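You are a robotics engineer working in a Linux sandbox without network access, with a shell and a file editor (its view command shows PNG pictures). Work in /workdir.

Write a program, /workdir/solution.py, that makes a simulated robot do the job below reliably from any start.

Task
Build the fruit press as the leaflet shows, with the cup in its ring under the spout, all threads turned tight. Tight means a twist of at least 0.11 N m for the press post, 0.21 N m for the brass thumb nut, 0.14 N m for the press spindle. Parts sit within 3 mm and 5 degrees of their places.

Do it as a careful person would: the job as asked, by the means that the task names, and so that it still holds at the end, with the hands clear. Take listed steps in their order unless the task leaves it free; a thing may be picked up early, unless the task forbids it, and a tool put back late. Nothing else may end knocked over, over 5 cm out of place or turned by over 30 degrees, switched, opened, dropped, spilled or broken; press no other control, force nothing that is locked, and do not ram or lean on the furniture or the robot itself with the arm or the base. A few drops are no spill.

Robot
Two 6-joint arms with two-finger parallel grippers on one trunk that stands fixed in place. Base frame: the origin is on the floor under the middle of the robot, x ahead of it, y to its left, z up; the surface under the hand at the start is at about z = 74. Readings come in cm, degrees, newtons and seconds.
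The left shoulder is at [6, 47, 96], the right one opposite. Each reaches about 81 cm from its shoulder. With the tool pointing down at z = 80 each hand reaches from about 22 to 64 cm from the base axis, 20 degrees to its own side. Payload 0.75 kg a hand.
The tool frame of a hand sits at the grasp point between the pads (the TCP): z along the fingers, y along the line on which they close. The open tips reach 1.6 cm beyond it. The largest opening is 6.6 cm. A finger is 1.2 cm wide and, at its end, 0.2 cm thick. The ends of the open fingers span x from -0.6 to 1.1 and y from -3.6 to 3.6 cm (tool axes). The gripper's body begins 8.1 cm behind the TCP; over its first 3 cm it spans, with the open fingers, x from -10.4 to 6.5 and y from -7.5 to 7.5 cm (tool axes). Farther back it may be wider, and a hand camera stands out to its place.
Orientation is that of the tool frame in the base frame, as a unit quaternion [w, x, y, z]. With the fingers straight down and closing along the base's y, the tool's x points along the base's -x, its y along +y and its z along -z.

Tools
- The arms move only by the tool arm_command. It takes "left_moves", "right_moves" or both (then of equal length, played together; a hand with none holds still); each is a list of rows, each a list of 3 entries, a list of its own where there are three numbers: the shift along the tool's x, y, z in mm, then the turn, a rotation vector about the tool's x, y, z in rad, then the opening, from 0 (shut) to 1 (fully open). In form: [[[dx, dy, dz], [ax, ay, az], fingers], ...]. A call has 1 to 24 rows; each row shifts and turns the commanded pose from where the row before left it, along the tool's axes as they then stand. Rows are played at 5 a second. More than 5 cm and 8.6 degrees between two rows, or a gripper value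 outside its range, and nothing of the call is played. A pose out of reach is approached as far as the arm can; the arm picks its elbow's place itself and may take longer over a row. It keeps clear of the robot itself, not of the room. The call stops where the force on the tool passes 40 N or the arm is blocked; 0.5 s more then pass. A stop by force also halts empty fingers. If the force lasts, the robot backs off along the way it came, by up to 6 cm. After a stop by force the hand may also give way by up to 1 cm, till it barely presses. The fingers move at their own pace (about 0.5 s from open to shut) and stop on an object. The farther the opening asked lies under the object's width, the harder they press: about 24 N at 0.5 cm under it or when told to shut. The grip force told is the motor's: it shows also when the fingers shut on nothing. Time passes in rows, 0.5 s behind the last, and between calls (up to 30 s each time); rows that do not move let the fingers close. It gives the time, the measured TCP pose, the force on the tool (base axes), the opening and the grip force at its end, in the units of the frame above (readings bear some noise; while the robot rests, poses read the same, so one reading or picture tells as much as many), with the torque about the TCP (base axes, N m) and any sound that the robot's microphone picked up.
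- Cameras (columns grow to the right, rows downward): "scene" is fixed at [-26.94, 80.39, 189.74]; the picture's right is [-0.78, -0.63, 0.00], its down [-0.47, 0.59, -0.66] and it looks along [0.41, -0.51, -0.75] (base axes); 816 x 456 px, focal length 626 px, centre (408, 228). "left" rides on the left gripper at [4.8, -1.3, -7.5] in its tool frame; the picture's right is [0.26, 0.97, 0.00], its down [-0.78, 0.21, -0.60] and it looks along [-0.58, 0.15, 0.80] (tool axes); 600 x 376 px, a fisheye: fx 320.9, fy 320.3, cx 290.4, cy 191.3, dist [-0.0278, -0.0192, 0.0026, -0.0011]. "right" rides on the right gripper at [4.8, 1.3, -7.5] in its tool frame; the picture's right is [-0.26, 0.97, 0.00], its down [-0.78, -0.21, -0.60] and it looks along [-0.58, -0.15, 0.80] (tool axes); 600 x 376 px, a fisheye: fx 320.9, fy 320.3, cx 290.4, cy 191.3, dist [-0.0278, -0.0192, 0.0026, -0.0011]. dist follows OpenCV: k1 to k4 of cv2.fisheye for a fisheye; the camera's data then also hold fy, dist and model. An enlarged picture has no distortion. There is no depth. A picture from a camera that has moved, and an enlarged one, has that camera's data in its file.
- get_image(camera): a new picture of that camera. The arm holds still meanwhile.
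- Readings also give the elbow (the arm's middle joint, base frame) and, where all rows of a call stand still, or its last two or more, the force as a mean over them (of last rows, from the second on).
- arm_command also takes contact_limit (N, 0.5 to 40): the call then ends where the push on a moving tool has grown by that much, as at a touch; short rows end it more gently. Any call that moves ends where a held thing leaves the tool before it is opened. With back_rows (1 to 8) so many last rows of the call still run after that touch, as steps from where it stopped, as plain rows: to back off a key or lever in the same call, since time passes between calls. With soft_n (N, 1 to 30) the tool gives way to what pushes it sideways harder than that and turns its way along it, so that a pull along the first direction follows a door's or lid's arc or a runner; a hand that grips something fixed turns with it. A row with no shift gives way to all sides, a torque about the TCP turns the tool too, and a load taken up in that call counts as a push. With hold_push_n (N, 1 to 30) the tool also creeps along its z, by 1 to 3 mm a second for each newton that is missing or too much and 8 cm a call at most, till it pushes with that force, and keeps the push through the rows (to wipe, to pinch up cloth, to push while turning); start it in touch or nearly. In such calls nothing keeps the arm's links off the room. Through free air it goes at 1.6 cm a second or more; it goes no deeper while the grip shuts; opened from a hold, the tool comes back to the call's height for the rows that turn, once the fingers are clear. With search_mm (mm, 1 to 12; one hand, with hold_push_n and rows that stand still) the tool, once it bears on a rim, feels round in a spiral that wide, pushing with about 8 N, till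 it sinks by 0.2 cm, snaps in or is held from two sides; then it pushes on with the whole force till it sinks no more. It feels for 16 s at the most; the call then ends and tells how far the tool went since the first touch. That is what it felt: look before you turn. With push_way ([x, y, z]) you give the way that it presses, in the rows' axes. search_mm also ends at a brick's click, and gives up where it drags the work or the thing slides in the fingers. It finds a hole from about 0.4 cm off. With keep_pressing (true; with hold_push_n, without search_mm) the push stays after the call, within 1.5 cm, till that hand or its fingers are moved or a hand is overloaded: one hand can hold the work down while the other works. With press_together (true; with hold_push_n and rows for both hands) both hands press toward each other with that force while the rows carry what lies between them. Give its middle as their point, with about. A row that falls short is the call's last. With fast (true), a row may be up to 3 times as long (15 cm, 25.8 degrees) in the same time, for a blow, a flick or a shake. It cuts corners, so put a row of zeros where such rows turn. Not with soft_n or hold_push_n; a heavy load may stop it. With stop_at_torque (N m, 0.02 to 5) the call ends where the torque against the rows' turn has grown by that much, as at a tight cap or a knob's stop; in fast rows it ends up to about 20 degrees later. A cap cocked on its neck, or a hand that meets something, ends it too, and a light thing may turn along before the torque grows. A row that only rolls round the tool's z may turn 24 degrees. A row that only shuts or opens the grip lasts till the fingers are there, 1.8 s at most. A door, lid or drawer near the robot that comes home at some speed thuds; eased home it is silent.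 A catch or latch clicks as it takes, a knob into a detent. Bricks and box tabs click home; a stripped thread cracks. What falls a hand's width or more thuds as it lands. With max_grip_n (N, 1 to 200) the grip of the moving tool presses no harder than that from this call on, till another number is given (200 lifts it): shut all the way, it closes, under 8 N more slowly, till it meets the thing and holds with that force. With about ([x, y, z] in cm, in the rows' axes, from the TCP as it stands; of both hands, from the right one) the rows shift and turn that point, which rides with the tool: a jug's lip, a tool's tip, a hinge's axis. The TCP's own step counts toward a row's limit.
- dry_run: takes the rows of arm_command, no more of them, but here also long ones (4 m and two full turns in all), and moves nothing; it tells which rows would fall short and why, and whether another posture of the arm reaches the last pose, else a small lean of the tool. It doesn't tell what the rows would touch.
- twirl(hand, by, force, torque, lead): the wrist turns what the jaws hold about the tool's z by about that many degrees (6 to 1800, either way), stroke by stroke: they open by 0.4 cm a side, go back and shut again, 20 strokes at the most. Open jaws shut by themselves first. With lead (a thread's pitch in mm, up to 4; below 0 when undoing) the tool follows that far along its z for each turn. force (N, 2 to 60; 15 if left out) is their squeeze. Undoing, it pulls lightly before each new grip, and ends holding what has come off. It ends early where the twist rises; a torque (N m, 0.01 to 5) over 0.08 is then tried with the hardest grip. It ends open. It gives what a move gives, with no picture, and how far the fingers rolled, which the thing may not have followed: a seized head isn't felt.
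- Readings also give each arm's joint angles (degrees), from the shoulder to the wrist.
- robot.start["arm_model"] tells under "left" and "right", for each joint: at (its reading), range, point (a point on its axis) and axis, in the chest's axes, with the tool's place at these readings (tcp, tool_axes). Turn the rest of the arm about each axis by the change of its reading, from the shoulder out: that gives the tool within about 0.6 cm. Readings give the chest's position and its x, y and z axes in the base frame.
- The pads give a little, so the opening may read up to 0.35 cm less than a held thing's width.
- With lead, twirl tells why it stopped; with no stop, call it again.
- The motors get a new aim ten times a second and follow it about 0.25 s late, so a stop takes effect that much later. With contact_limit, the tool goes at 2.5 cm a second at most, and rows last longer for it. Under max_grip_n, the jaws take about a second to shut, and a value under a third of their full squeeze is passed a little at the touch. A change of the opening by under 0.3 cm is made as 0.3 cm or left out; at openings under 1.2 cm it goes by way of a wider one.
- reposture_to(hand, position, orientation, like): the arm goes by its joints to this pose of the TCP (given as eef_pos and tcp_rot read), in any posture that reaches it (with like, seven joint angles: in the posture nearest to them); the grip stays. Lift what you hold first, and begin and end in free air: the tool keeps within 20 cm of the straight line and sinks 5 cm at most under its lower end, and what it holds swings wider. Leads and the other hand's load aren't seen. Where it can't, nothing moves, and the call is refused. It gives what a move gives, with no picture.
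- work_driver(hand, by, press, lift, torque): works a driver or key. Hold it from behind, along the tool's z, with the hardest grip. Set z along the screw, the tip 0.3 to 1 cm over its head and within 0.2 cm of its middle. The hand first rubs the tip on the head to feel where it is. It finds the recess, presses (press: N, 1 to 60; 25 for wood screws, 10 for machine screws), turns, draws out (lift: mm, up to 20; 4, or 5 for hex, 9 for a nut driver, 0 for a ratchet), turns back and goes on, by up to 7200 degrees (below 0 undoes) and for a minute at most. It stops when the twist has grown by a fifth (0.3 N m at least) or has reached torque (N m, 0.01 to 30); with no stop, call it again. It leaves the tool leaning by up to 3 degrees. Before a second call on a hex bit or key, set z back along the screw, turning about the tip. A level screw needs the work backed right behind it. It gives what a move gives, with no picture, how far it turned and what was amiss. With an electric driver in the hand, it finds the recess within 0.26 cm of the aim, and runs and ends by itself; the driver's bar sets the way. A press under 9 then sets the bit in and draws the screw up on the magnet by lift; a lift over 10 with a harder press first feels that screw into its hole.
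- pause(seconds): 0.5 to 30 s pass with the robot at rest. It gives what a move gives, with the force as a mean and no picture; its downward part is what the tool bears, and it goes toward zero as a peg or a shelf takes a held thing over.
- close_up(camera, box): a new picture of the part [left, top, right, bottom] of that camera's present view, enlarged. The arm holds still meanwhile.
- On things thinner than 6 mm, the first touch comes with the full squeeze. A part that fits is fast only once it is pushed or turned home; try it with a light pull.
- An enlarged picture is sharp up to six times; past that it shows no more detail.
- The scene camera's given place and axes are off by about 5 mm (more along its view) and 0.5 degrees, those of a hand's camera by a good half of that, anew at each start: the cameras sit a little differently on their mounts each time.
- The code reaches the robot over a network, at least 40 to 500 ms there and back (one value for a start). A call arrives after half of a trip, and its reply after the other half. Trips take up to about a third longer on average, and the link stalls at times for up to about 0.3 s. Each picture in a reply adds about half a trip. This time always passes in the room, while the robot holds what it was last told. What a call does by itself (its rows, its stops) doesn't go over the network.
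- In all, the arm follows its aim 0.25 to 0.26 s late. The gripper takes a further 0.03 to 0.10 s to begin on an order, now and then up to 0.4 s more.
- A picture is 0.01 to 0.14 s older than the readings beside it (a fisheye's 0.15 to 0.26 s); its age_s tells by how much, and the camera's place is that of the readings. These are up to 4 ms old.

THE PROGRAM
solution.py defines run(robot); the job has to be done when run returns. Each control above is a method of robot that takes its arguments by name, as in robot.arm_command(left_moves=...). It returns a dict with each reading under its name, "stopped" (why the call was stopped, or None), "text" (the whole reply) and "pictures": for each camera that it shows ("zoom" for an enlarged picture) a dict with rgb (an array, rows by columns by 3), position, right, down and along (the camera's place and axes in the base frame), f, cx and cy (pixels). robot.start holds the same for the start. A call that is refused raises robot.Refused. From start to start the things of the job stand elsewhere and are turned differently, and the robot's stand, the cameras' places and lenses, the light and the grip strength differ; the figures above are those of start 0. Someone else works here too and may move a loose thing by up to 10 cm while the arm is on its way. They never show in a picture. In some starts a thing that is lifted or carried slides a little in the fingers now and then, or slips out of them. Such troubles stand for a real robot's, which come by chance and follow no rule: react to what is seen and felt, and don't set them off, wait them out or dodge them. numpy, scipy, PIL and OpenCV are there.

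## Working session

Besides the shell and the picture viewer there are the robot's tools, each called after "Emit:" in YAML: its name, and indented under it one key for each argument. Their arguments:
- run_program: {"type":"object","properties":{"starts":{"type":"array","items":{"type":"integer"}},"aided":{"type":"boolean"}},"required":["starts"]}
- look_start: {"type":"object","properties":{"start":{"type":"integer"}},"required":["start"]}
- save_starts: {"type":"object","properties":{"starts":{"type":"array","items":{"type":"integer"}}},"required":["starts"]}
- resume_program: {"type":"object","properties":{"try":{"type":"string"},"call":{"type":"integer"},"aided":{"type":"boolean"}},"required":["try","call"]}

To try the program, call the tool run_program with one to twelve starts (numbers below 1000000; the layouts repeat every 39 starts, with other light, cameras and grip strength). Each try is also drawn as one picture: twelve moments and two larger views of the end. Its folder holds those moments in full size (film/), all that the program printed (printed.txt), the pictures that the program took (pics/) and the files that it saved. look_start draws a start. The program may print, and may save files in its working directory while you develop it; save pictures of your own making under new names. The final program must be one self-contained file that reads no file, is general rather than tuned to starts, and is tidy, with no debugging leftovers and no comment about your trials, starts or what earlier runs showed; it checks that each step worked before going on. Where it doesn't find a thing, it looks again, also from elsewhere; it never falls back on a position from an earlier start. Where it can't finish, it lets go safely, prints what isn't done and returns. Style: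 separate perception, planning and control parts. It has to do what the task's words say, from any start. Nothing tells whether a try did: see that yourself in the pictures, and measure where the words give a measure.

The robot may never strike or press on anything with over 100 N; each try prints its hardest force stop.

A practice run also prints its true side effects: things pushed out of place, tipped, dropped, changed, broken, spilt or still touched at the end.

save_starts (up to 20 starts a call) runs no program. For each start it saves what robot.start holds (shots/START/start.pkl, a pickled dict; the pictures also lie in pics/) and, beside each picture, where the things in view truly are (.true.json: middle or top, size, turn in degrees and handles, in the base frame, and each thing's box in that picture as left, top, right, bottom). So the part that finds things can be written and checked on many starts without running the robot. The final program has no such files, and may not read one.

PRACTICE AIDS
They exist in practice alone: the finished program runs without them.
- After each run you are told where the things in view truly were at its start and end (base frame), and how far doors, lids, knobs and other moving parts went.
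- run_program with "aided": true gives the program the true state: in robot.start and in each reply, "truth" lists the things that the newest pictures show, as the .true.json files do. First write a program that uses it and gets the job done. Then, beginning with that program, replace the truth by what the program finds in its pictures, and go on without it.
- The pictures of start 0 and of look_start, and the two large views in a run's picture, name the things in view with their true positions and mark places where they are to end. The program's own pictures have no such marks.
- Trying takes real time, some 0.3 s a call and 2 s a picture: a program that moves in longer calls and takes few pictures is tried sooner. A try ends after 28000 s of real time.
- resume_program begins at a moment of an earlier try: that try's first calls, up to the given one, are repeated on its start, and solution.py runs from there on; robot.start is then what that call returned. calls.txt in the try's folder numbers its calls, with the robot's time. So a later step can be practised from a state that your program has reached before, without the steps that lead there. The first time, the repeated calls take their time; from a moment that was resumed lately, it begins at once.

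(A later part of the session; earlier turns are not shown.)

```bash
cd /workdir; wc -l src/*; cat src/a_geometry.py src/b_robot.py
```

```text
   185 src/a_geometry.py
   121 src/b_robot.py
   415 src/c_parts.py
   312 src/d_vision.py
   325 src/e_scene.py
   361 src/f_planning.py
   233 src/g_control.py
   555 src/h_job.py
  2507 total
"""Builds the fruit press of the leaflet with two soft, roughly calibrated arms.

Lengths are in cm and joint angles in degrees. A pose is a 4 x 4 matrix; a twist is a shift and a rotation vector.
"""
import functools
import itertools
import math
from collections import namedtuple

import cv2
import numpy as np

# ======================================================================================================================
# Geometry
# ======================================================================================================================

inv = np.linalg.inv
norm = np.linalg.norm
UP = np.array([0.0, 0.0, 1.0])


def pose(place=(0, 0, 0), axes=None):
    """A pose, or a stack of poses, from places and rotation matrices."""
    place, axes = np.asarray(place, float), np.eye(3) if axes is None else axes
    result = np.zeros(np.broadcast_shapes(place.shape[:-1], axes.shape[:-2]) + (4, 4))
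    result[..., :3, :3], result[..., :3, 3], result[..., 3, 3] = axes, place, 1
    return result


def shift(x=0.0, y=0.0, z=0.0):
    return pose(np.stack(np.broadcast_arrays(x, y, z), -1))


def turn(axis, degrees):
    """A turn, or a stack of turns, about the x, y or z axis."""
    angle = np.radians(degrees)
    i, j = {"x": (1, 2), "y": (2, 0), "z": (0, 1)}[axis]
    result = np.zeros(np.shape(angle) + (4, 4)) + np.eye(4)
    result[..., i, i] = result[..., j, j] = np.cos(angle)
    result[..., j, i] = np.sin(angle)
    result[..., i, j] = -result[..., j, i]
    return result


def standing(x, y, z, yaw=0.0):
    return shift(x, y, z) @ turn("z", yaw)


def from_twist(twist):
    return pose(twist[:3], cv2.Rodrigues(np.array(twist[3:], float))[0])


def to_twist(frame):
    axes = frame[..., :3, :3]
    sine = (axes[..., [2, 0, 1], [1, 2, 0]] - axes[..., [1, 2, 0], [2, 0, 1]]) / 2
    length = norm(sine, axis=-1, keepdims=True)
    angle = np.arctan2(length, (np.trace(axes, axis1=-2, axis2=-1)[..., None] - 1) / 2)
    return np.concatenate([frame[..., :3, 3], sine * angle / np.maximum(length, 1e-12)], -1)


def adjoint(frame):
    """The matrix that carries a small twist out of a frame into its parent."""
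    axes = frame[:3, :3]
    return np.block([[axes, np.cross(frame[:3, 3], axes.T).T], [np.zeros((3, 3)), axes]])


def spread(shifts, degrees):
    """The covariance of a twist, from its standard deviations along and about the axes."""
    return np.diag(np.r_[np.ones(3) * shifts, np.radians(np.ones(3) * degrees)] ** 2)


def spread_about(frame, pivot, shifts, degrees):
    """The covariance of a frame's twist when it may shift along the axes of a pivot and turn about them."""
    carry = adjoint(inv(frame) @ pivot)
    return carry @ spread(shifts, degrees) @ carry.T


def moved(frame, points):
    return np.asarray(points, float) @ np.swapaxes(frame[..., :3, :3], -1, -2) + (
        frame[..., None, :3, 3] if np.ndim(points) > 1 else frame[..., :3, 3])


def quaternion_of(frame):
    vector = cv2.Rodrigues(frame[:3, :3].copy())[0].ravel()
    return [math.cos(norm(vector) / 2), *(vector / norm(vector) * math.sin(norm(vector) / 2)).tolist()]


def grid(*ranges):
    """All combinations of some values, one flat array for each."""
    return [values.ravel() for values in np.meshgrid(*ranges, indexing="ij")]


def squared_up(axes):
    left, _, right = np.linalg.svd(axes)
    return left @ right


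def yaw_of(frame):
    return math.degrees(math.atan2(frame[1, 0], frame[0, 0]))


def lean_of(frame):
    return math.degrees(math.acos(min(1.0, frame[2, 2])))


def wrapped(degrees, period=360):
    return (degrees + period / 2) % period - period / 2


def gap_between(first, second):
    """How far two poses are apart, in cm and in degrees."""
    twist = to_twist(inv(first) @ second)
    return norm(twist[..., :3], axis=-1), np.degrees(norm(twist[..., 3:], axis=-1))


def between(first, second, shares):
    twist = to_twist(inv(first) @ second)
    return np.array([first @ from_twist(twist * share) for share in shares])


class Solids:
    """A set of blocks and tubes. An item is (pose of the middle, half sizes, bore); a block's bore is below zero."""

    def __init__(self, items):
        self.inward = inv(np.array([item[0] for item in items]).reshape(-1, 4, 4))
        self.half = np.array([item[1] for item in items], float).reshape(-1, 1, 3)
        self.bore = np.array([item[2] for item in items], float).reshape(-1, 1)

    def _distances(self, points, chosen):
        local, half, bore = moved(self.inward[chosen], points), self.half[chosen], self.bore[chosen]
        over = np.abs(local) - half
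        radius = np.hypot(local[..., 0], local[..., 1])
        wall = np.maximum(radius - half[..., 0], np.where(bore > 0, bore - radius, -np.inf))
        x, y, z = np.where(bore < 0, over[..., 0], wall), np.where(bore < 0, over[..., 1], wall.clip(None, 0)), over[..., 2]
        outside = np.sqrt(x.clip(0) ** 2 + y.clip(0) ** 2 + z.clip(0) ** 2)
        return outside + np.maximum(np.maximum(x, z), np.where(bore < 0, y, x)).clip(None, 0)

    def clearance(self, centres, radii, enough):
        """For each set of balls, their least distance to the solids, up to the distance that is enough."""
        result = np.full(len(centres), float(enough))
        middles = centres.mean(1)
        extent = (norm(centres - middles[:, None], axis=2) + radii).max(1)
        near = self._distances(middles, slice(None)) < extent + enough
        for k in np.flatnonzero(near.any(1)):
            sets = np.flatnonzero(near[k])
            distances = self._distances(centres[sets].reshape(-1, 3), [k]).reshape(len(sets), -1)
            result[sets] = np.minimum(result[sets], (distances - radii).min(1))
        return result

    def hide(self, eye, points, skin=0.03):
        """Which points cannot be seen from the eye."""
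        start = moved(self.inward, [eye])
        ray = moved(self.inward, points) - start + 1e-9
        half = self.half - skin
        ends = (-half - start) / ray, (half - start) / ray
        enter, leave = np.minimum(*ends).max(2).clip(0), np.maximum(*ends).min(2).clip(None, 1)
        square = (ray[..., :2] ** 2).sum(2)
        nearest = -(ray[..., :2] * start[..., :2]).sum(2) / square
        miss = ((start[..., :2] + nearest[..., None] * ray[..., :2]) ** 2).sum(2)
        outer = np.where(self.bore < 0, np.inf, np.sqrt((half[..., 0] ** 2 - miss).clip(0) / square))
        inner = np.where(self.bore > 0, np.sqrt(((self.bore + skin) ** 2 - miss).clip(0) / square), 0)
        enter, leave = np.maximum(enter, nearest - outer), np.minimum(leave, nearest + outer)
        return ((enter < np.minimum(leave, nearest - inner)) | (np.maximum(enter, nearest + inner) < leave)).any(0)


def block(x, y, z, frame=np.eye(4)):
    """A solid block over three ranges."""
    ranges = np.sort(np.array([x, y, z], float))
    return frame @ pose(ranges.mean(1)), np.ptp(ranges, axis=1) / 2, -1.0


def tube(radius, z, bore=0.0, frame=np.eye(4)):
    return frame @ shift(z=np.mean(z)), np.array([radius, radius, np.ptp(z) / 2]), bore


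def corners_of(item):
    middle, half, bore = item
    around = np.sqrt(2 if bore < 0 else 1.17) * np.exp(1j * np.pi / 4 * np.arange(1, 9, 2 if bore < 0 else 1))
    return moved(middle, [half * [at.real, at.imag, z] for at in around for z in (-1, 1)])


def placed(frame, items):
    return [(frame @ middle, half, bore) for middle, half, bore in items]


# ======================================================================================================================
# The robot's build
# ======================================================================================================================

SIDES = {"left": 1, "right": -1}
UPPER_ARM, ELBOW_BEND, FOREARM, HAND_LENGTH = 30.594, 11.31, 30.0, 19.97
JOINT_RANGE = np.array([[-170, -98, 24, -169, 6, -169], [170, 70, 172, 169, 123, 169]], float)
FULL_OPENING, FINGER_TIP, PAD_MIDDLE = 6.6, 1.6, 0.3


class Chain:
    """The build of one arm. Its joints, its camera and its stand may be off their drawing by a little."""

    def __init__(self, hand, mount):
        self.hand, self.side, self.stated_mount = hand, SIDES[hand], mount
        self.adjust(np.zeros(18))

    def adjust(self, errors):
        self.offsets, self.mount = errors[:6], self.stated_mount @ from_twist(errors[6:12])
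        self.stand = shift(6.0, 47.0 * self.side, 96.0) @ from_twist(errors[12:])
        return self

    def frames(self, joints):
        """The poses of elbow, wrist and tool for joint readings, which may be stacked."""
        side, q = self.side, np.moveaxis(joints + self.offsets, -1, 0)
        elbow = self.stand @ turn("z", -side * q[0]) @ turn("y", q[1] + ELBOW_BEND) @ shift(z=UPPER_ARM)
        wrist = elbow @ turn("y", q[2] - ELBOW_BEND) @ shift(z=FOREARM)
        return elbow, wrist, wrist @ turn("z", -side * q[3]) @ turn("y", q[4]) @ standing(0, 0, HAND_LENGTH, -side * q[5])

    def tool(self, joints):
        return self.frames(joints)[2]

    def camera(self, joints):
        return self.tool(joints) @ self.mount

    def joints_for(self, tool):
        """Joint readings for tool poses, elbow up and wrist bent down; NaN where the arm is too short."""
        side, tool = self.side, inv(self.stand) @ tool
        x, y, z = np.moveaxis(tool[..., :3, 3] - HAND_LENGTH * tool[..., :3, 2], -1, 0)
        cosine = (x * x + y * y + z * z - UPPER_ARM ** 2 - FOREARM ** 2) / (2 * UPPER_ARM * FOREARM)
        bend = np.arccos(np.where(np.abs(cosine) <= 1, cosine, np.nan))
        rise = np.arctan2(np.hypot(x, y), z) - np.arctan2(FOREARM * np.sin(bend), UPPER_ARM + FOREARM * np.cos(bend))
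        swing = np.arctan2(y, x)
        rest = turn("y", -np.degrees(rise + bend)) @ turn("z", -np.degrees(swing)) @ tool
        joints = [-side * swing, rise, bend, -side * np.arctan2(rest[..., 1, 2], rest[..., 0, 2]),
                  np.arccos(rest[..., 2, 2].clip(-1, 1)), -side * np.arctan2(rest[..., 2, 1], -rest[..., 2, 0])]
        return np.degrees(np.stack(joints, -1)) + [0, -ELBOW_BEND, ELBOW_BEND, 0, 0, 0] - self.offsets

    def jacobian(self, joints):
        """The tool's twist, in its own axes, for a degree of each joint."""
        return to_twist(inv(self.tool(joints)) @ self.tool(joints + 0.01 * np.eye(6))).T / 0.01

    def bearing_to(self, place):
        return math.degrees(math.atan2(*(place[:2] - self.stand[:2, 3])[::-1]))

    def solids(self, joints, opening):
        elbow, wrist, tool = self.frames(joints)
        return [tube(5.0, (-UPPER_ARM, 3), frame=elbow), tube(3.6, (-FOREARM, 3), frame=wrist),
                *placed(tool, hand_solids(opening))]


DRAWN = {hand: Chain(hand, np.eye(4)) for hand in SIDES}


def joint_room(joints):
    """How many degrees the joint that is nearest to an end of its range has left."""
    return np.nan_to_num(np.minimum(joints - JOINT_RANGE[0], JOINT_RANGE[1] - joints), nan=-99).min(-1)


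def pointing(place, bearing=0.0, tilt=0.0, roll=0.0):
    """A tool pose: fingers down, swung out by tilt toward the bearing, then rolled about themselves."""
    return pose(place) @ turn("z", bearing) @ turn("y", 180 - np.asarray(tilt)) @ turn("z", roll)


def pinching(place, bearing, tilt, depth):
    """A tool pose like pointing, with the place between the pads at some depth from their tips."""
    return pointing(place, bearing, tilt) @ shift(-PAD_MIDDLE, 0, np.subtract(depth, FINGER_TIP))


def finger_section(z):
    """A finger's range across (x) and outward from half the opening (y) at a place along it."""
    along = [-7.5, -5.6, -4.4, FINGER_TIP]
    return [np.interp(z, along, ends) for ends in
            ([-1.9, -2.5, -2.6, -0.25], [1.9, 2.6, 2.6, 0.85], [0.6, 0.6, 0.5, 0.0], [2.5, 2.5, 2.45, 0.2])]


def finger_corners(opening, sign, stations):
    sections = [(z, finger_section(z)) for z in stations]
    return np.array([(x, sign * (opening / 2 + y), z) for z, ends in sections for x in ends[:2] for y in ends[2:]])


def finger_balls(opening):
    """Balls (x, y, z, radius) that fill both fingers."""
    balls = []
    for z in (1.5, 1.1, 0.5, -0.2, -1.1, -2.2, -3.4, -4.7, -6.3):
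        left, right, inner, outer = finger_section(z)
        radius = (outer - inner) / 2 + 0.02
        balls += [(x, sign * (opening + inner + outer) / 2, z, radius)
                  for x in np.linspace(left + 0.8 * radius, right - 0.8 * radius, 3) for sign in (1, -1)]
    return np.array(balls)


def body_balls(hand):
    """Balls that fill the gripper's rail, its camera, the bracket opposite and the wrist."""
    rail = [(x, y, -8.8, 1.55) for x in (-0.8, 0.8) for y in np.linspace(-6.4, 6.4, 8)]
    camera = [(5.4, -1.3 * SIDES[hand], -8.4, 1.3), (3.2, -1.3 * SIDES[hand], -8.8, 0.8)]
    bracket = [(-8.4, -0.9, -11.6, 2.3), (-8.4, 0.9, -11.6, 2.3), (-5.0, 0, -12.3, 1.6), (-2.8, 0, -9.8, 1.5)]
    return np.array(rail + camera + bracket + [(-0.8, 0, -11.8, 3.0), (0, 0, -15, 3.7), (0, 0, -19.5, 3.6)])


def hand_solids(opening, wider=0.0):
    """Solids round a hand, in its tool's frame, whose fingers may open wider."""
    solids = [tube(3.8, (-HAND_LENGTH - 2, -9)), block((-10.4, -2), (-2.3, 2.3), (-13.7, -9.3)),
              block((-2.0, 2.0), (-7.6, 7.6), (-10, -7.3)), block((2, 6.5), (-2.4, 2.4), (-9.5, -7.2))]
    for near, far in itertools.pairwise((FINGER_TIP, 0.8, -0.2, -1.5, -3, -7.3)):
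        left, right, _, outer = finger_section(max(far, -4.4))
        solids += [block((left, right), (sign * opening / 2, sign * ((opening + wider) / 2 + outer)), (far, near))
                   for sign in (1, -1)]
    return solids
```

```bash
cd /workdir; cat src/c_parts.py
```

```text
# ======================================================================================================================
# The parts, each in a frame at the middle of its underside
# ======================================================================================================================

TABLE, WALL_TOP = 74.0, 115.5


def rectangle(x, y):
    return np.array([(x[0], y[0]), (x[1], y[0]), (x[1], y[1]), (x[0], y[1])], float)


def polygon(apothem, count):
    angles = np.arange(count) * 2 * np.pi / count
    return np.c_[np.cos(angles), np.sin(angles)] * apothem / np.cos(np.pi / count)


def both(half):
    return -half, half


def balls_in(solids):
    """Balls that roughly fill some solids."""
    balls = []
    for middle, half, bore in solids:
        if bore > 0 or (bore == 0 and half[0] > 1.5 * half[2]):
            radius = max(0.45, min(half[2], (half[0] - bore) / 2))
            rim = half[0] - min(radius, (half[0] - bore) / 2)
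            spots = [(*at, z) for at in polygon(rim, 14) * np.cos(np.pi / 14) for z in {*both(max(0, half[2] - radius))}]
        else:
            radius = half.min()
            spots = itertools.product(*(np.linspace(*both(h - radius), math.ceil(min(12, h / radius - 0.1))) for h in half))
        balls += [(*moved(middle, spot), radius) for spot in spots]
    return np.array(balls).reshape(-1, 4)


Grip = namedtuple("Grip", "tool width cost")
ALL_TILTS, TOP_TILTS = np.arange(-130, 131, 10), np.r_[-60:0:10, 0:66:5]


class Shape:
    """What a part is like: points on its edges, round sides, spots of colour, the solids that fill it and its grips.

    An edge's sign tells that it is brighter on its left (1) or right (-1); a key edge is level and easy to see."""

    def __init__(self, spacing, period=360, weight=0.0, least_support=0.45):
        self.spacing, self.period, self.weight, self.least_support = spacing, period, weight, least_support
        self.edges, self.rounds, self.spots, self.solids, self.grips = np.zeros((0, 8)), [], [], [], []
        self.symmetries, self.leans = turn("z", np.arange(0, 360, period or 10)), []
        self.lying, self.rests, self.stance = self, [], np.eye(4)

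    def _add(self, points, ways, sign, key, frame):
        rows = np.c_[moved(frame, points), ways @ frame[:3, :3].T, np.tile([sign, key], (len(points), 1))]
        self.edges = np.vstack([self.edges, rows])

    def line(self, start, end, sign=0, key=False, frame=np.eye(4)):
        way = np.subtract(end, start)
        count = max(3, round(norm(way) / self.spacing))
        shares = (np.arange(count)[:, None] + 1) / (count + 1)
        self._add(start + way * shares, np.tile(way / norm(way), (count, 1)), sign, key, frame)

    def loop(self, corners, z, sign=0, key=False, frame=np.eye(4)):
        for start, end in zip(corners, np.roll(corners, -1, 0)):
            self.line((*start, z), (*end, z), sign, key, frame)

    def circle(self, radius, z, sign=0, key=False, frame=np.eye(4), span=180):
        count = max(10, round(radius * np.radians(2 * span) / self.spacing))
        angles = np.radians(span) * ((2 * np.arange(count) + 1) / count - 1)
        cos, sin = np.cos(angles), np.sin(angles)
        self._add(np.c_[radius * cos, radius * sin, 0 * cos + z], np.c_[-sin, cos, 0 * cos], sign, key, frame)

    def box(self, x, y, z, key=False, frame=np.eye(4)):
        self.solids.append(block(x, y, z, frame))
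        self.loop(rectangle(x, y), z[0], frame=frame)
        self.loop(rectangle(x, y), z[1], key=key, frame=frame)
        for corner in rectangle(x, y):
            self.line((*corner, z[0]), (*corner, z[1]), frame=frame)

    def side(self, radius, z, bore=0.0, frame=np.eye(4), sign=0):
        self.solids.append(tube(radius, z, bore, frame))
        self.rounds.append((frame, radius, np.linspace(*z, max(2, round(np.ptp(z) / self.spacing)) + 2)[1:-1], sign))

    def rod(self, radius, z, bore=0.0, key=False, frame=np.eye(4)):
        self.side(radius, z, bore, frame)
        self.circle(radius, z[0], frame=frame)
        self.circle(radius, z[1], key=key, frame=frame)
        if bore:
            self.circle(bore, z[1], key=key, frame=frame)

    def paint(self, colour, corners, z):
        self.spots += [(colour, np.array([*corner, z])) for corner in corners]

    def grip(self, width, place, bearings, tilts, depth, cost=0.0):
        """Grips across a width at a place, as far as the hand keeps clear of the rest of the part."""
        tools = pinching(place, *grid(bearings, tilts), depth)
        balls = np.vstack([finger_balls(width + 0.6), body_balls("left"), body_balls("right")])
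        rooms = [Solids(self.solids).clearance(moved(tools @ shift(z=-back), balls[:, :3]), balls[:, 3], 1) for back in (0, 1, 3)]
        self.grips += [Grip(tool, width, cost) for tool in tools[np.min(rooms, 0) > 0.18]]

    def joined(self, others):
        """This shape together with others, each given with its pose."""
        whole = Shape(self.spacing, self.period)
        for shape, frame in [(self, np.eye(4)), *others]:
            rows = np.c_[moved(frame, shape.edges[:, :3]), shape.edges[:, 3:6] @ frame[:3, :3].T, shape.edges[:, 6:]]
            whole.edges = np.vstack([whole.edges, rows])
            whole.rounds += [(frame @ inner, *rest) for inner, *rest in shape.rounds]
            whole.spots += [(colour, moved(frame, point)) for colour, point in shape.spots]
            whole.solids += placed(frame, shape.solids)
        return whole

    def laid(self, rest):
        """How this shape looks when it lies in one of its rests."""
        shape = Shape(self.spacing).joined([(self.lying, rest)])
        shape.edges[:, 7] = 0
        return shape

    def corners(self):
        return np.vstack([corners_of(solid) for solid in self.solids])

    def keys(self):
        """Points and directions of the key edges; where none are named, of the level ones that show from above."""
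        if self.edges[:, 7].any():
            return self.edges[self.edges[:, 7] > 0]
        points, ways, _ = self.outline(300 * UP)
        return np.c_[points, ways][(np.abs(ways[:, 2]) < 0.4) & ~Solids(self.solids).hide(300 * UP, points)]

    @property
    def middle(self):
        return (self.corners.min(0) + self.corners.max(0)) / 2

    def outline(self, eye):
        """Points, directions and signs of all edges, with those that the round sides show to this eye."""
        rows = [self.edges[:, :7]]
        for frame, radius, heights, sign in self.rounds:
            x, y, _ = moved(inv(frame), eye)
            for side in (1, -1) if math.hypot(x, y) > radius else ():
                angle = math.atan2(y, x) + side * math.acos(radius / math.hypot(x, y))
                points = np.c_[np.tile([radius * math.cos(angle), radius * math.sin(angle)], (len(heights), 1)), heights]
                rows.append(np.c_[moved(frame, points), np.tile([*(side * frame[:3, 2]), sign], (len(heights), 1))])
        rows = np.vstack(rows)
        return rows[:, :3], rows[:, 3:6], rows[:, 6]


BOARD_TOP, TRAY_FLOOR, LUG_TOP, SLOT_TOP, STUD_TOP = 1.2, 5.68, 6.98, 7.49, 8.1
SLOT_RADIUS, STUD_SPAN, RING_PLACE = 5.9, 10.8, -12.2
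SLOT_BEARINGS = (54, 18, -18, -54, -90), (-126, -162, 162, 126, 90)
STAVE_HALF, STAVE_LENGTH = (0.5, 1.45), 9.8
POST_SHOULDER, POST_LENGTH, YOKE_HEIGHT, BUSH_TOP, BAR_HEIGHT = 11.2, 13.8, 1.55, 2.0, 8.07


def base_shape():
    shape = Shape(0.7)
    shape.circle(8.79, 6.99, key=True, span=165)
    shape.circle(8.38, 6.99, -1, span=165)
    shape.circle(8.78, 4.98, span=165)
    shape.loop(polygon(6.84, 10), SLOT_TOP, 1, key=True)
    shape.loop(polygon(5.05, 10), SLOT_TOP, -1, key=True)
    shape.loop(polygon(5.05, 10), TRAY_FLOOR, 1)
    for bearing in sum(SLOT_BEARINGS, ()):
        shape.loop(rectangle((5.364, 6.433), both(1.495)), SLOT_TOP, -1, frame=turn("z", bearing))
        shape.solids.append(block((5.05, 6.84), both(1.9), (TRAY_FLOOR, SLOT_TOP), turn("z", bearing)))
    shape.loop(rectangle((-15.87, 9.89), both(13.4)), BOARD_TOP - 0.03, key=True)
    shape.circle(2.99, BOARD_TOP, -1, key=True, frame=shift(RING_PLACE))
    shape.circle(3.3, BOARD_TOP, 1, frame=shift(RING_PLACE))
    for side in (1, -1):
        for x in both(1.43):
            shape.line((x, side * 8.8, 6.85), (x, side * 12.32, 6.85), key=True)
            shape.line((x, side * 8.8, 5.17), (x, side * 12.32, 5.17))
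        shape.line((-1.43, side * 12.32, 6.85), (1.43, side * 12.32, 6.85), key=True)
        shape.solids.append(block(both(1.43), (side * 8.4, side * 12.32), (5.17, 6.85)))
        shape.side(0.36, (LUG_TOP, STUD_TOP), frame=shift(y=side * STUD_SPAN))
        shape.circle(0.3, STUD_TOP, frame=shift(y=side * STUD_SPAN))
        for y in (1.33, 0.97):
            shape.line((-8.8, side * y, 6.65), (-11.2, side * y, 6.65))
        for x in (-14.45, 8.46):
            shape.circle(0.41, BOARD_TOP + 0.1, frame=shift(x, side * 11.97))
        shape.paint("red", [(0, side * 9.5), (-10, side * 0.6)], LUG_TOP)
        shape.paint("wood", [(-14, side * 9), (-9, side * 11), (-14, side * 5), (7, side * 11)], BOARD_TOP)
    shape.solids += [tube(8.79, (5.0, 6.99), 8.38), tube(8.79, (5.0, TRAY_FLOOR)), tube(6.5, (BOARD_TOP, 5.0)),
                     block((-11.2, -8.6), both(1.33), (5.0, 6.65)), block((-15.87, 9.89), both(13.4), (0, BOARD_TOP - 0.03))]
    shape.paint("red", [*polygon(3, 8), *polygon(1.2, 4)], TRAY_FLOOR + 0.8)
    return shape


def stave_shape():
    shape, (x, y) = Shape(0.6, 180, weight=0.25), STAVE_HALF
    shape.solids.append(block(both(x), both(y), (0.1, STAVE_LENGTH - 0.1)))
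    for z in (0.15, STAVE_LENGTH - 0.15):
        shape.loop(rectangle(both(x), both(y)), z)
    shape.loop(rectangle(both(x - 0.15), both(y - 0.15)), STAVE_LENGTH, key=True)
    for corner in rectangle(both(x), both(y)):
        shape.line((*corner, 0.15), (*corner, STAVE_LENGTH - 0.15))
    shape.lying, shape.rests = shape.joined([]), [shift(-4.9, 0, x) @ turn("y", 90)]
    shape.lying.spots += [("wood", np.array([-x, aside, z])) for aside in both(0.7) for z in (1, 4.9, 8.8)]
    shape.paint("wood", [(0, 0)], STAVE_LENGTH)
    for aside in (-0.5, 0, 0.5):
        shape.grip(2 * x, (0, aside, STAVE_LENGTH - 1.1), [90], TOP_TILTS, 0.8, abs(aside) / 2)
    shape.grip(2 * y, (0, 0, STAVE_LENGTH - 1.0), [0], TOP_TILTS, 0.7, 0.5)
    shape.grip(2 * y, (0, 0, STAVE_LENGTH - 0.45), [0], TOP_TILTS, 0.3, 1.0)
    shape.grip(2 * y, (0, 0, STAVE_LENGTH - 3.0), [0], ALL_TILTS, 0.3, 1.5)
    shape.grip(2 * x, (0, 0, STAVE_LENGTH - 3.0), [90], ALL_TILTS, 0.8, 1.0)
    upside_down = shift(z=STAVE_LENGTH) @ turn("x", 180)
    shape.symmetries = np.concatenate([shape.symmetries, upside_down @ shape.symmetries])
    return shape


def stave_rack_shape():
    shape = Shape(0.7, 180)
    shape.box(both(10.76), both(5.3), (0, 2.58), key=True)
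    shape.paint("wood", [(x, y) for x in (-10, -6.3, -2.1, 2.1, 6.3, 10) for y in (-4.5, 0, 4.5)], 2.58)
    return shape


def ram_shape():
    shape = Shape(0.5, 0, weight=0.6)
    shape.rod(4.88, (0, 1.3), key=True)
    shape.side(1.39, (1.3, 10.6))
    shape.circle(1.39, 1.3)
    shape.side(1.5, (10.6, 11.2))
    shape.circle(1.5, 10.6)
    shape.circle(1.42, 11.2, key=True)
    shape.lying, shape.rests = shape.joined([]), [shift(-4, 0, 5.04) @ turn("y", 108.85)]
    shape.lying.spots += [("wood", z * UP) for z in (1, 3, 5, 7, 9)]
    shape.paint("wood", polygon(3.6, 8), 1.3)
    shape.paint("plain", polygon(0.4, 3), 11.2)
    shape.grip(2.9, (0, 0, 10.3), [0], TOP_TILTS, 0.8)
    shape.grip(2.8, (0, 0, 6.5), [0], ALL_TILTS, 0.7, 0.5)
    return shape


def cup_shape():
    shape = Shape(0.4, 0, weight=0.4)
    shape.side(2.68, (0, 3.1), 2.5)
    shape.circle(2.68, 0.05)
    shape.rod(2.78, (3.11, 3.4), 2.5, key=True)
    shape.solids.append(tube(2.68, (0, 0.2)))
    shape.paint("plain", polygon(1.5, 6), 3.4)
    shape.grip(5.45, (0, 0, 2.5), [0], TOP_TILTS, 0.6)
    return shape


def hoop_shape():
    shape = Shape(0.6, 180, weight=0.6)
    shape.side(7.09, (0, 1.6), 6.75)
    shape.solids.append(tube(7.09, (1.3, 1.6), 5.56))
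    shape.circle(7.09, 0)
    shape.circle(7.09, 1.6, key=True)
    shape.circle(5.56, 1.6, key=True)
    for side in (1, -1):
        shape.box(both(1.15), sorted((side * 7.0, side * 8.8)), (0.35, 1.55), key=True)
        shape.paint("dark", [(x, side * y) for x in both(0.5) for y in (7.6, 8.3)], 1.6)
    shape.paint("dark", polygon(6.1, 12), 1.6)
    shape.paint("light", [*polygon(3, 4), *polygon(9, 6)], 1.6)
    for bearing in range(-72, 73, 36):
        shape.grip(1.53, moved(turn("z", bearing), (6.32, 0, 1.0)), [bearing + 90], TOP_TILTS, 0.5)
    return shape


def yoke_shape():
    shape = Shape(0.6, 180, weight=1.2)
    shape.box(both(12.4), both(1.5), (0, YOKE_HEIGHT), key=True)
    shape.rod(1.4, (YOKE_HEIGHT, BUSH_TOP), 0.75, key=True)
    for side in (1, -1):
        shape.circle(0.44, YOKE_HEIGHT, -1, frame=shift(side * STUD_SPAN))
        shape.paint("red", [(side * x, y) for x in (3, 6, 9, 11.8) for y in both(0.8)], YOKE_HEIGHT)
    for x in (-4.5, -2.5, 0, 2.5, 4.5):
        shape.grip(3.0, (x, 0, 0.9), [0], TOP_TILTS, 0.5, abs(x) / 2.5)
    shape.leans = [shift(z=1.05) @ turn("x", lean) @ shift(z=-0.9) for lean in (*both(7), *both(11))]
    return shape


def post_rack_shape():
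    shape = Shape(0.6, 180)
    shape.box(both(12.9), both(2.8), (0, 2.8), key=True)
    shape.paint("wood", [(x, y) for x in (-12.1, -8.3, -2.5, 2.5, 8.3, 12.1) for y in both(1.9)], 2.8)
    return shape


def post_shape():
    shape = Shape(0.5, 0, weight=0.9)
    shape.rod(0.9, (0, POST_SHOULDER))
    shape.side(0.38, (POST_SHOULDER, POST_LENGTH - 0.1))
    shape.circle(0.3, POST_LENGTH)
    shape.lying, shape.rests = shape.joined([]), [shift(-6.5, 0, 0.9) @ turn("y", 90)]
    shape.lying.spots += [("metal", z * UP) for z in (1, 4, 7, 10)]
    shape.grip(1.8, (0, 0, 10.3), [0], ALL_TILTS, 0.6)
    shape.grip(1.8, (0, 0, 6.0), [0], ALL_TILTS, 0.6, 0.3)
    return shape


def nut_shape():
    shape = Shape(0.35, 0, weight=0.3)
    shape.rod(0.92, (0, 0.4))
    shape.side(1.5, (0.45, 1.45), 0.44)
    shape.circle(1.41, 1.5, key=True)
    shape.circle(0.44, 1.5, key=True)
    shape.paint("wood", polygon(0.8, 3), 1.5)
    shape.grip(3.0, (0, 0, 1.05), [0], TOP_TILTS, 0.5)
    return shape


def spindle_shape(shine=0):
    """With shine, the metal is taken to be brighter than the shade that surrounds it on the bench."""
    shape = Shape(0.4, 180, weight=0.8, least_support=0.37)
    shape.side(0.68, (0.15, 6.9), sign=shine)
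    shape.circle(0.48, 0)
    shape.side(1.29, (6.95, 9.05), sign=-shine)
    for z in (6.9, 9.1):
        shape.circle(1.17, z)
    for side in (1, -1):
        shape.side(0.49, (1.3, 4.13), frame=shift(z=BAR_HEIGHT) @ turn("y", side * 90), sign=shine)
        shape.circle(0.42, 4.17, frame=shift(z=BAR_HEIGHT) @ turn("y", side * 90))
    for z in (7.5, 8.5):
        shape.paint("dark", [(x, 0) for x in both(0.6)], z)
    if shine:
        shape.paint("metal", [(x, 0) for x in (*both(2.4), *both(3.4))], BAR_HEIGHT)
        shape.spots += [("metal", z * UP) for z in (1, 2.5, 4, 5.5)]
        return shape
    shape.grip(2.6, (0, 0, BAR_HEIGHT + 0.15), np.arange(-30, 31, 15), TOP_TILTS, 1.1)
    for z, cost in ((5.4, 0.7), (4.0, 1.2)):
        shape.grip(1.4, (0, 0, z), np.arange(0, 180, 15), ALL_TILTS, 0.45, cost)
    shape.lying, shape.rests = spindle_shape(shine=1), [shift(-5, 0, 0.65) @ turn("y", 85) @ turn("z", 90)]
    shape.stance = shape.rests[0]
    return shape


def leaflet_shape():
    shape, lean = Shape(1.5), turn("y", 30)
    shape.solids += [block((0, 0.3), both(21), (0, 29.7), lean), block((6, 17), both(21), (0, 10))]
    for z in (0, 29.7):
        shape.line((0, -21, z), (0, 21, z), key=True, frame=lean)
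    for y in both(21):
        shape.line((0, y, 0), (0, y, 29.7), frame=lean)
    for z in (0.8, 28.9):
        shape.spots += [("paper", moved(lean, (0, y, z))) for y in (-20.3, -15, -10, -5, 0, 20.3)]
    shape.spots += [("paper", moved(lean, (0, y, 15))) for y in both(20.4)]
    return shape


def room_solids(press):
    """The bench, the robot's own platform and the low walls that stand to the left of the press and behind it."""
    x, y = press[:2, 3]
    return [block((x - 21.6, 200), both(200), (0, TABLE - 0.15)), block((-30, 17.4), both(63), (0, 83.6)),
            block((-100, 200), (y + 65.5, y + 78), (0, WALL_TOP)), block((x + 53, x + 66), both(200), (0, WALL_TOP))]


BASE, STAVE, STAVE_RACK, RAM, CUP = base_shape(), stave_shape(), stave_rack_shape(), ram_shape(), cup_shape()
HOOP, YOKE, POST_RACK, POST, NUT = hoop_shape(), yoke_shape(), post_rack_shape(), post_shape(), nut_shape()
SPINDLE, LEAFLET = spindle_shape(), leaflet_shape()
SPINDLE_SEAT = shift(z=0.5)
STAVE_SEATS = [shift(4.2 * i, 2.8 * j, 0.8) for j in (1, -1) for i in range(-2, 3)]
POST_SEATS = [shift(10.5 * side, 0, 2.8) for side in (1, -1)]
NUT_SEATS = [shift(5.6 * side, 0, 2.8) for side in (1, -1)]

# How a round part is held for turning, and a thread: turns from its first to its end, cm a turn, N m when tight.
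Hold = namedtuple("Hold", "width height depth")
Thread = namedtuple("Thread", "hold turns pitch twist")
POST_THREAD, NUT_THREAD = Thread(Hold(1.8, 10.3, 0.8), 4, 0.125, 0.11), Thread(Hold(3.0, 1.05, 0.5), 6.5, 0.125, 0.21)
SPINDLE_THREAD = Thread(None, 4, 0.6, 0.14)
STAVE_TOP, YOKE_LEVEL = TRAY_FLOOR + STAVE_LENGTH, LUG_TOP + POST_SHOULDER
POST_TOP = LUG_TOP + POST_LENGTH


class Target(namedtuple("Target", "name seats costs mouth hover play thread lead_in", defaults=[UP, 0.1, None, 0])):
    """Where a part is to go in the press: the poses at which it may be let go and their costs, the height at which it
    first meets the press, the shift from there to where it hovers, by how much it may miss the mouth, its thread and
    how far that has to be turned before the part stays on it."""

    @property
    def home(self):
        return self.seats[0] @ shift(z=-self.thread.turns * self.thread.pitch if self.thread else 0)

    def way_out(self, frame):
        """The shift that takes a part from a pose by its seat to where it hovers."""
        return self.hover + UP * max(0, self.mouth - frame[2, 3])

    def within(self, press):
        return self._replace(seats=[press @ seat for seat in self.seats], mouth=self.mouth + press[2, 3])

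    def holds(self, shape, frame):
        """Whether a part with this pose sits in its place, or on the thread that leads there."""
        offs = inv(self.seats[0]) @ frame @ shape.symmetries
        off = offs[gap_between(np.eye(4), offs)[1].argmin()]
        askew = gap_between(np.eye(4), off)[1] if shape.period and not self.thread else lean_of(off)
        return norm(off[:2, 3]) < 0.3 and askew < 5 and (self.home - self.seats[0])[2, 3] - 0.3 < off[2, 3] < 0.25


def stave_target(bearing):
    seat = turn("z", bearing) @ shift(SLOT_RADIUS, 0, TRAY_FLOOR)
    return Target(f"stave at {bearing} degrees", [seat, shift(z=1.15) @ seat], [0, 0.5], SLOT_TOP, play=0.12)


def post_target(hand):
    return Target(f"{hand} post", [shift(0, SIDES[hand] * STUD_SPAN, LUG_TOP + 0.5)], [0], STUD_TOP, thread=POST_THREAD)


def nut_target(hand):
    seat = shift(0, SIDES[hand] * STUD_SPAN, YOKE_LEVEL + YOKE_HEIGHT + 0.8)
    return Target(f"{hand} nut", [seat], [0], POST_TOP, thread=NUT_THREAD)


HOOP_TARGET = Target("hoop", [shift(z=STAVE_TOP - 1.35)], [0], STAVE_TOP, play=0.13)
RAM_TARGET = Target("ram", [shift(z=TRAY_FLOOR)], [0], SLOT_TOP, 9.8 * UP, 0.13)
YOKE_TARGET = Target("yoke", [standing(0, 0, YOKE_LEVEL, 90)], [0], POST_TOP)
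SPINDLE_TARGET = Target("spindle", standing(0, 0, YOKE_LEVEL + 1.08, np.arange(0, 180, 15)), [0] * 12,
                        YOKE_LEVEL + BUSH_TOP, play=0.13, thread=SPINDLE_THREAD, lead_in=45)
CUP_TARGET = Target("cup", [shift(RING_PLACE, 0, BOARD_TOP)], [0], BOARD_TOP, np.array([-3.0, 0, 1.0]), 0.13)

# The leaflet's steps, in its order.
STEPS = [*((STAVE, stave_target(bearing)) for bearing in sum(SLOT_BEARINGS, ())), (HOOP, HOOP_TARGET), (RAM, RAM_TARGET),
         *((POST, post_target(hand)) for hand in SIDES), (YOKE, YOKE_TARGET), *((NUT, nut_target(hand)) for hand in SIDES),
         (SPINDLE, SPINDLE_TARGET), (CUP, CUP_TARGET)]
```

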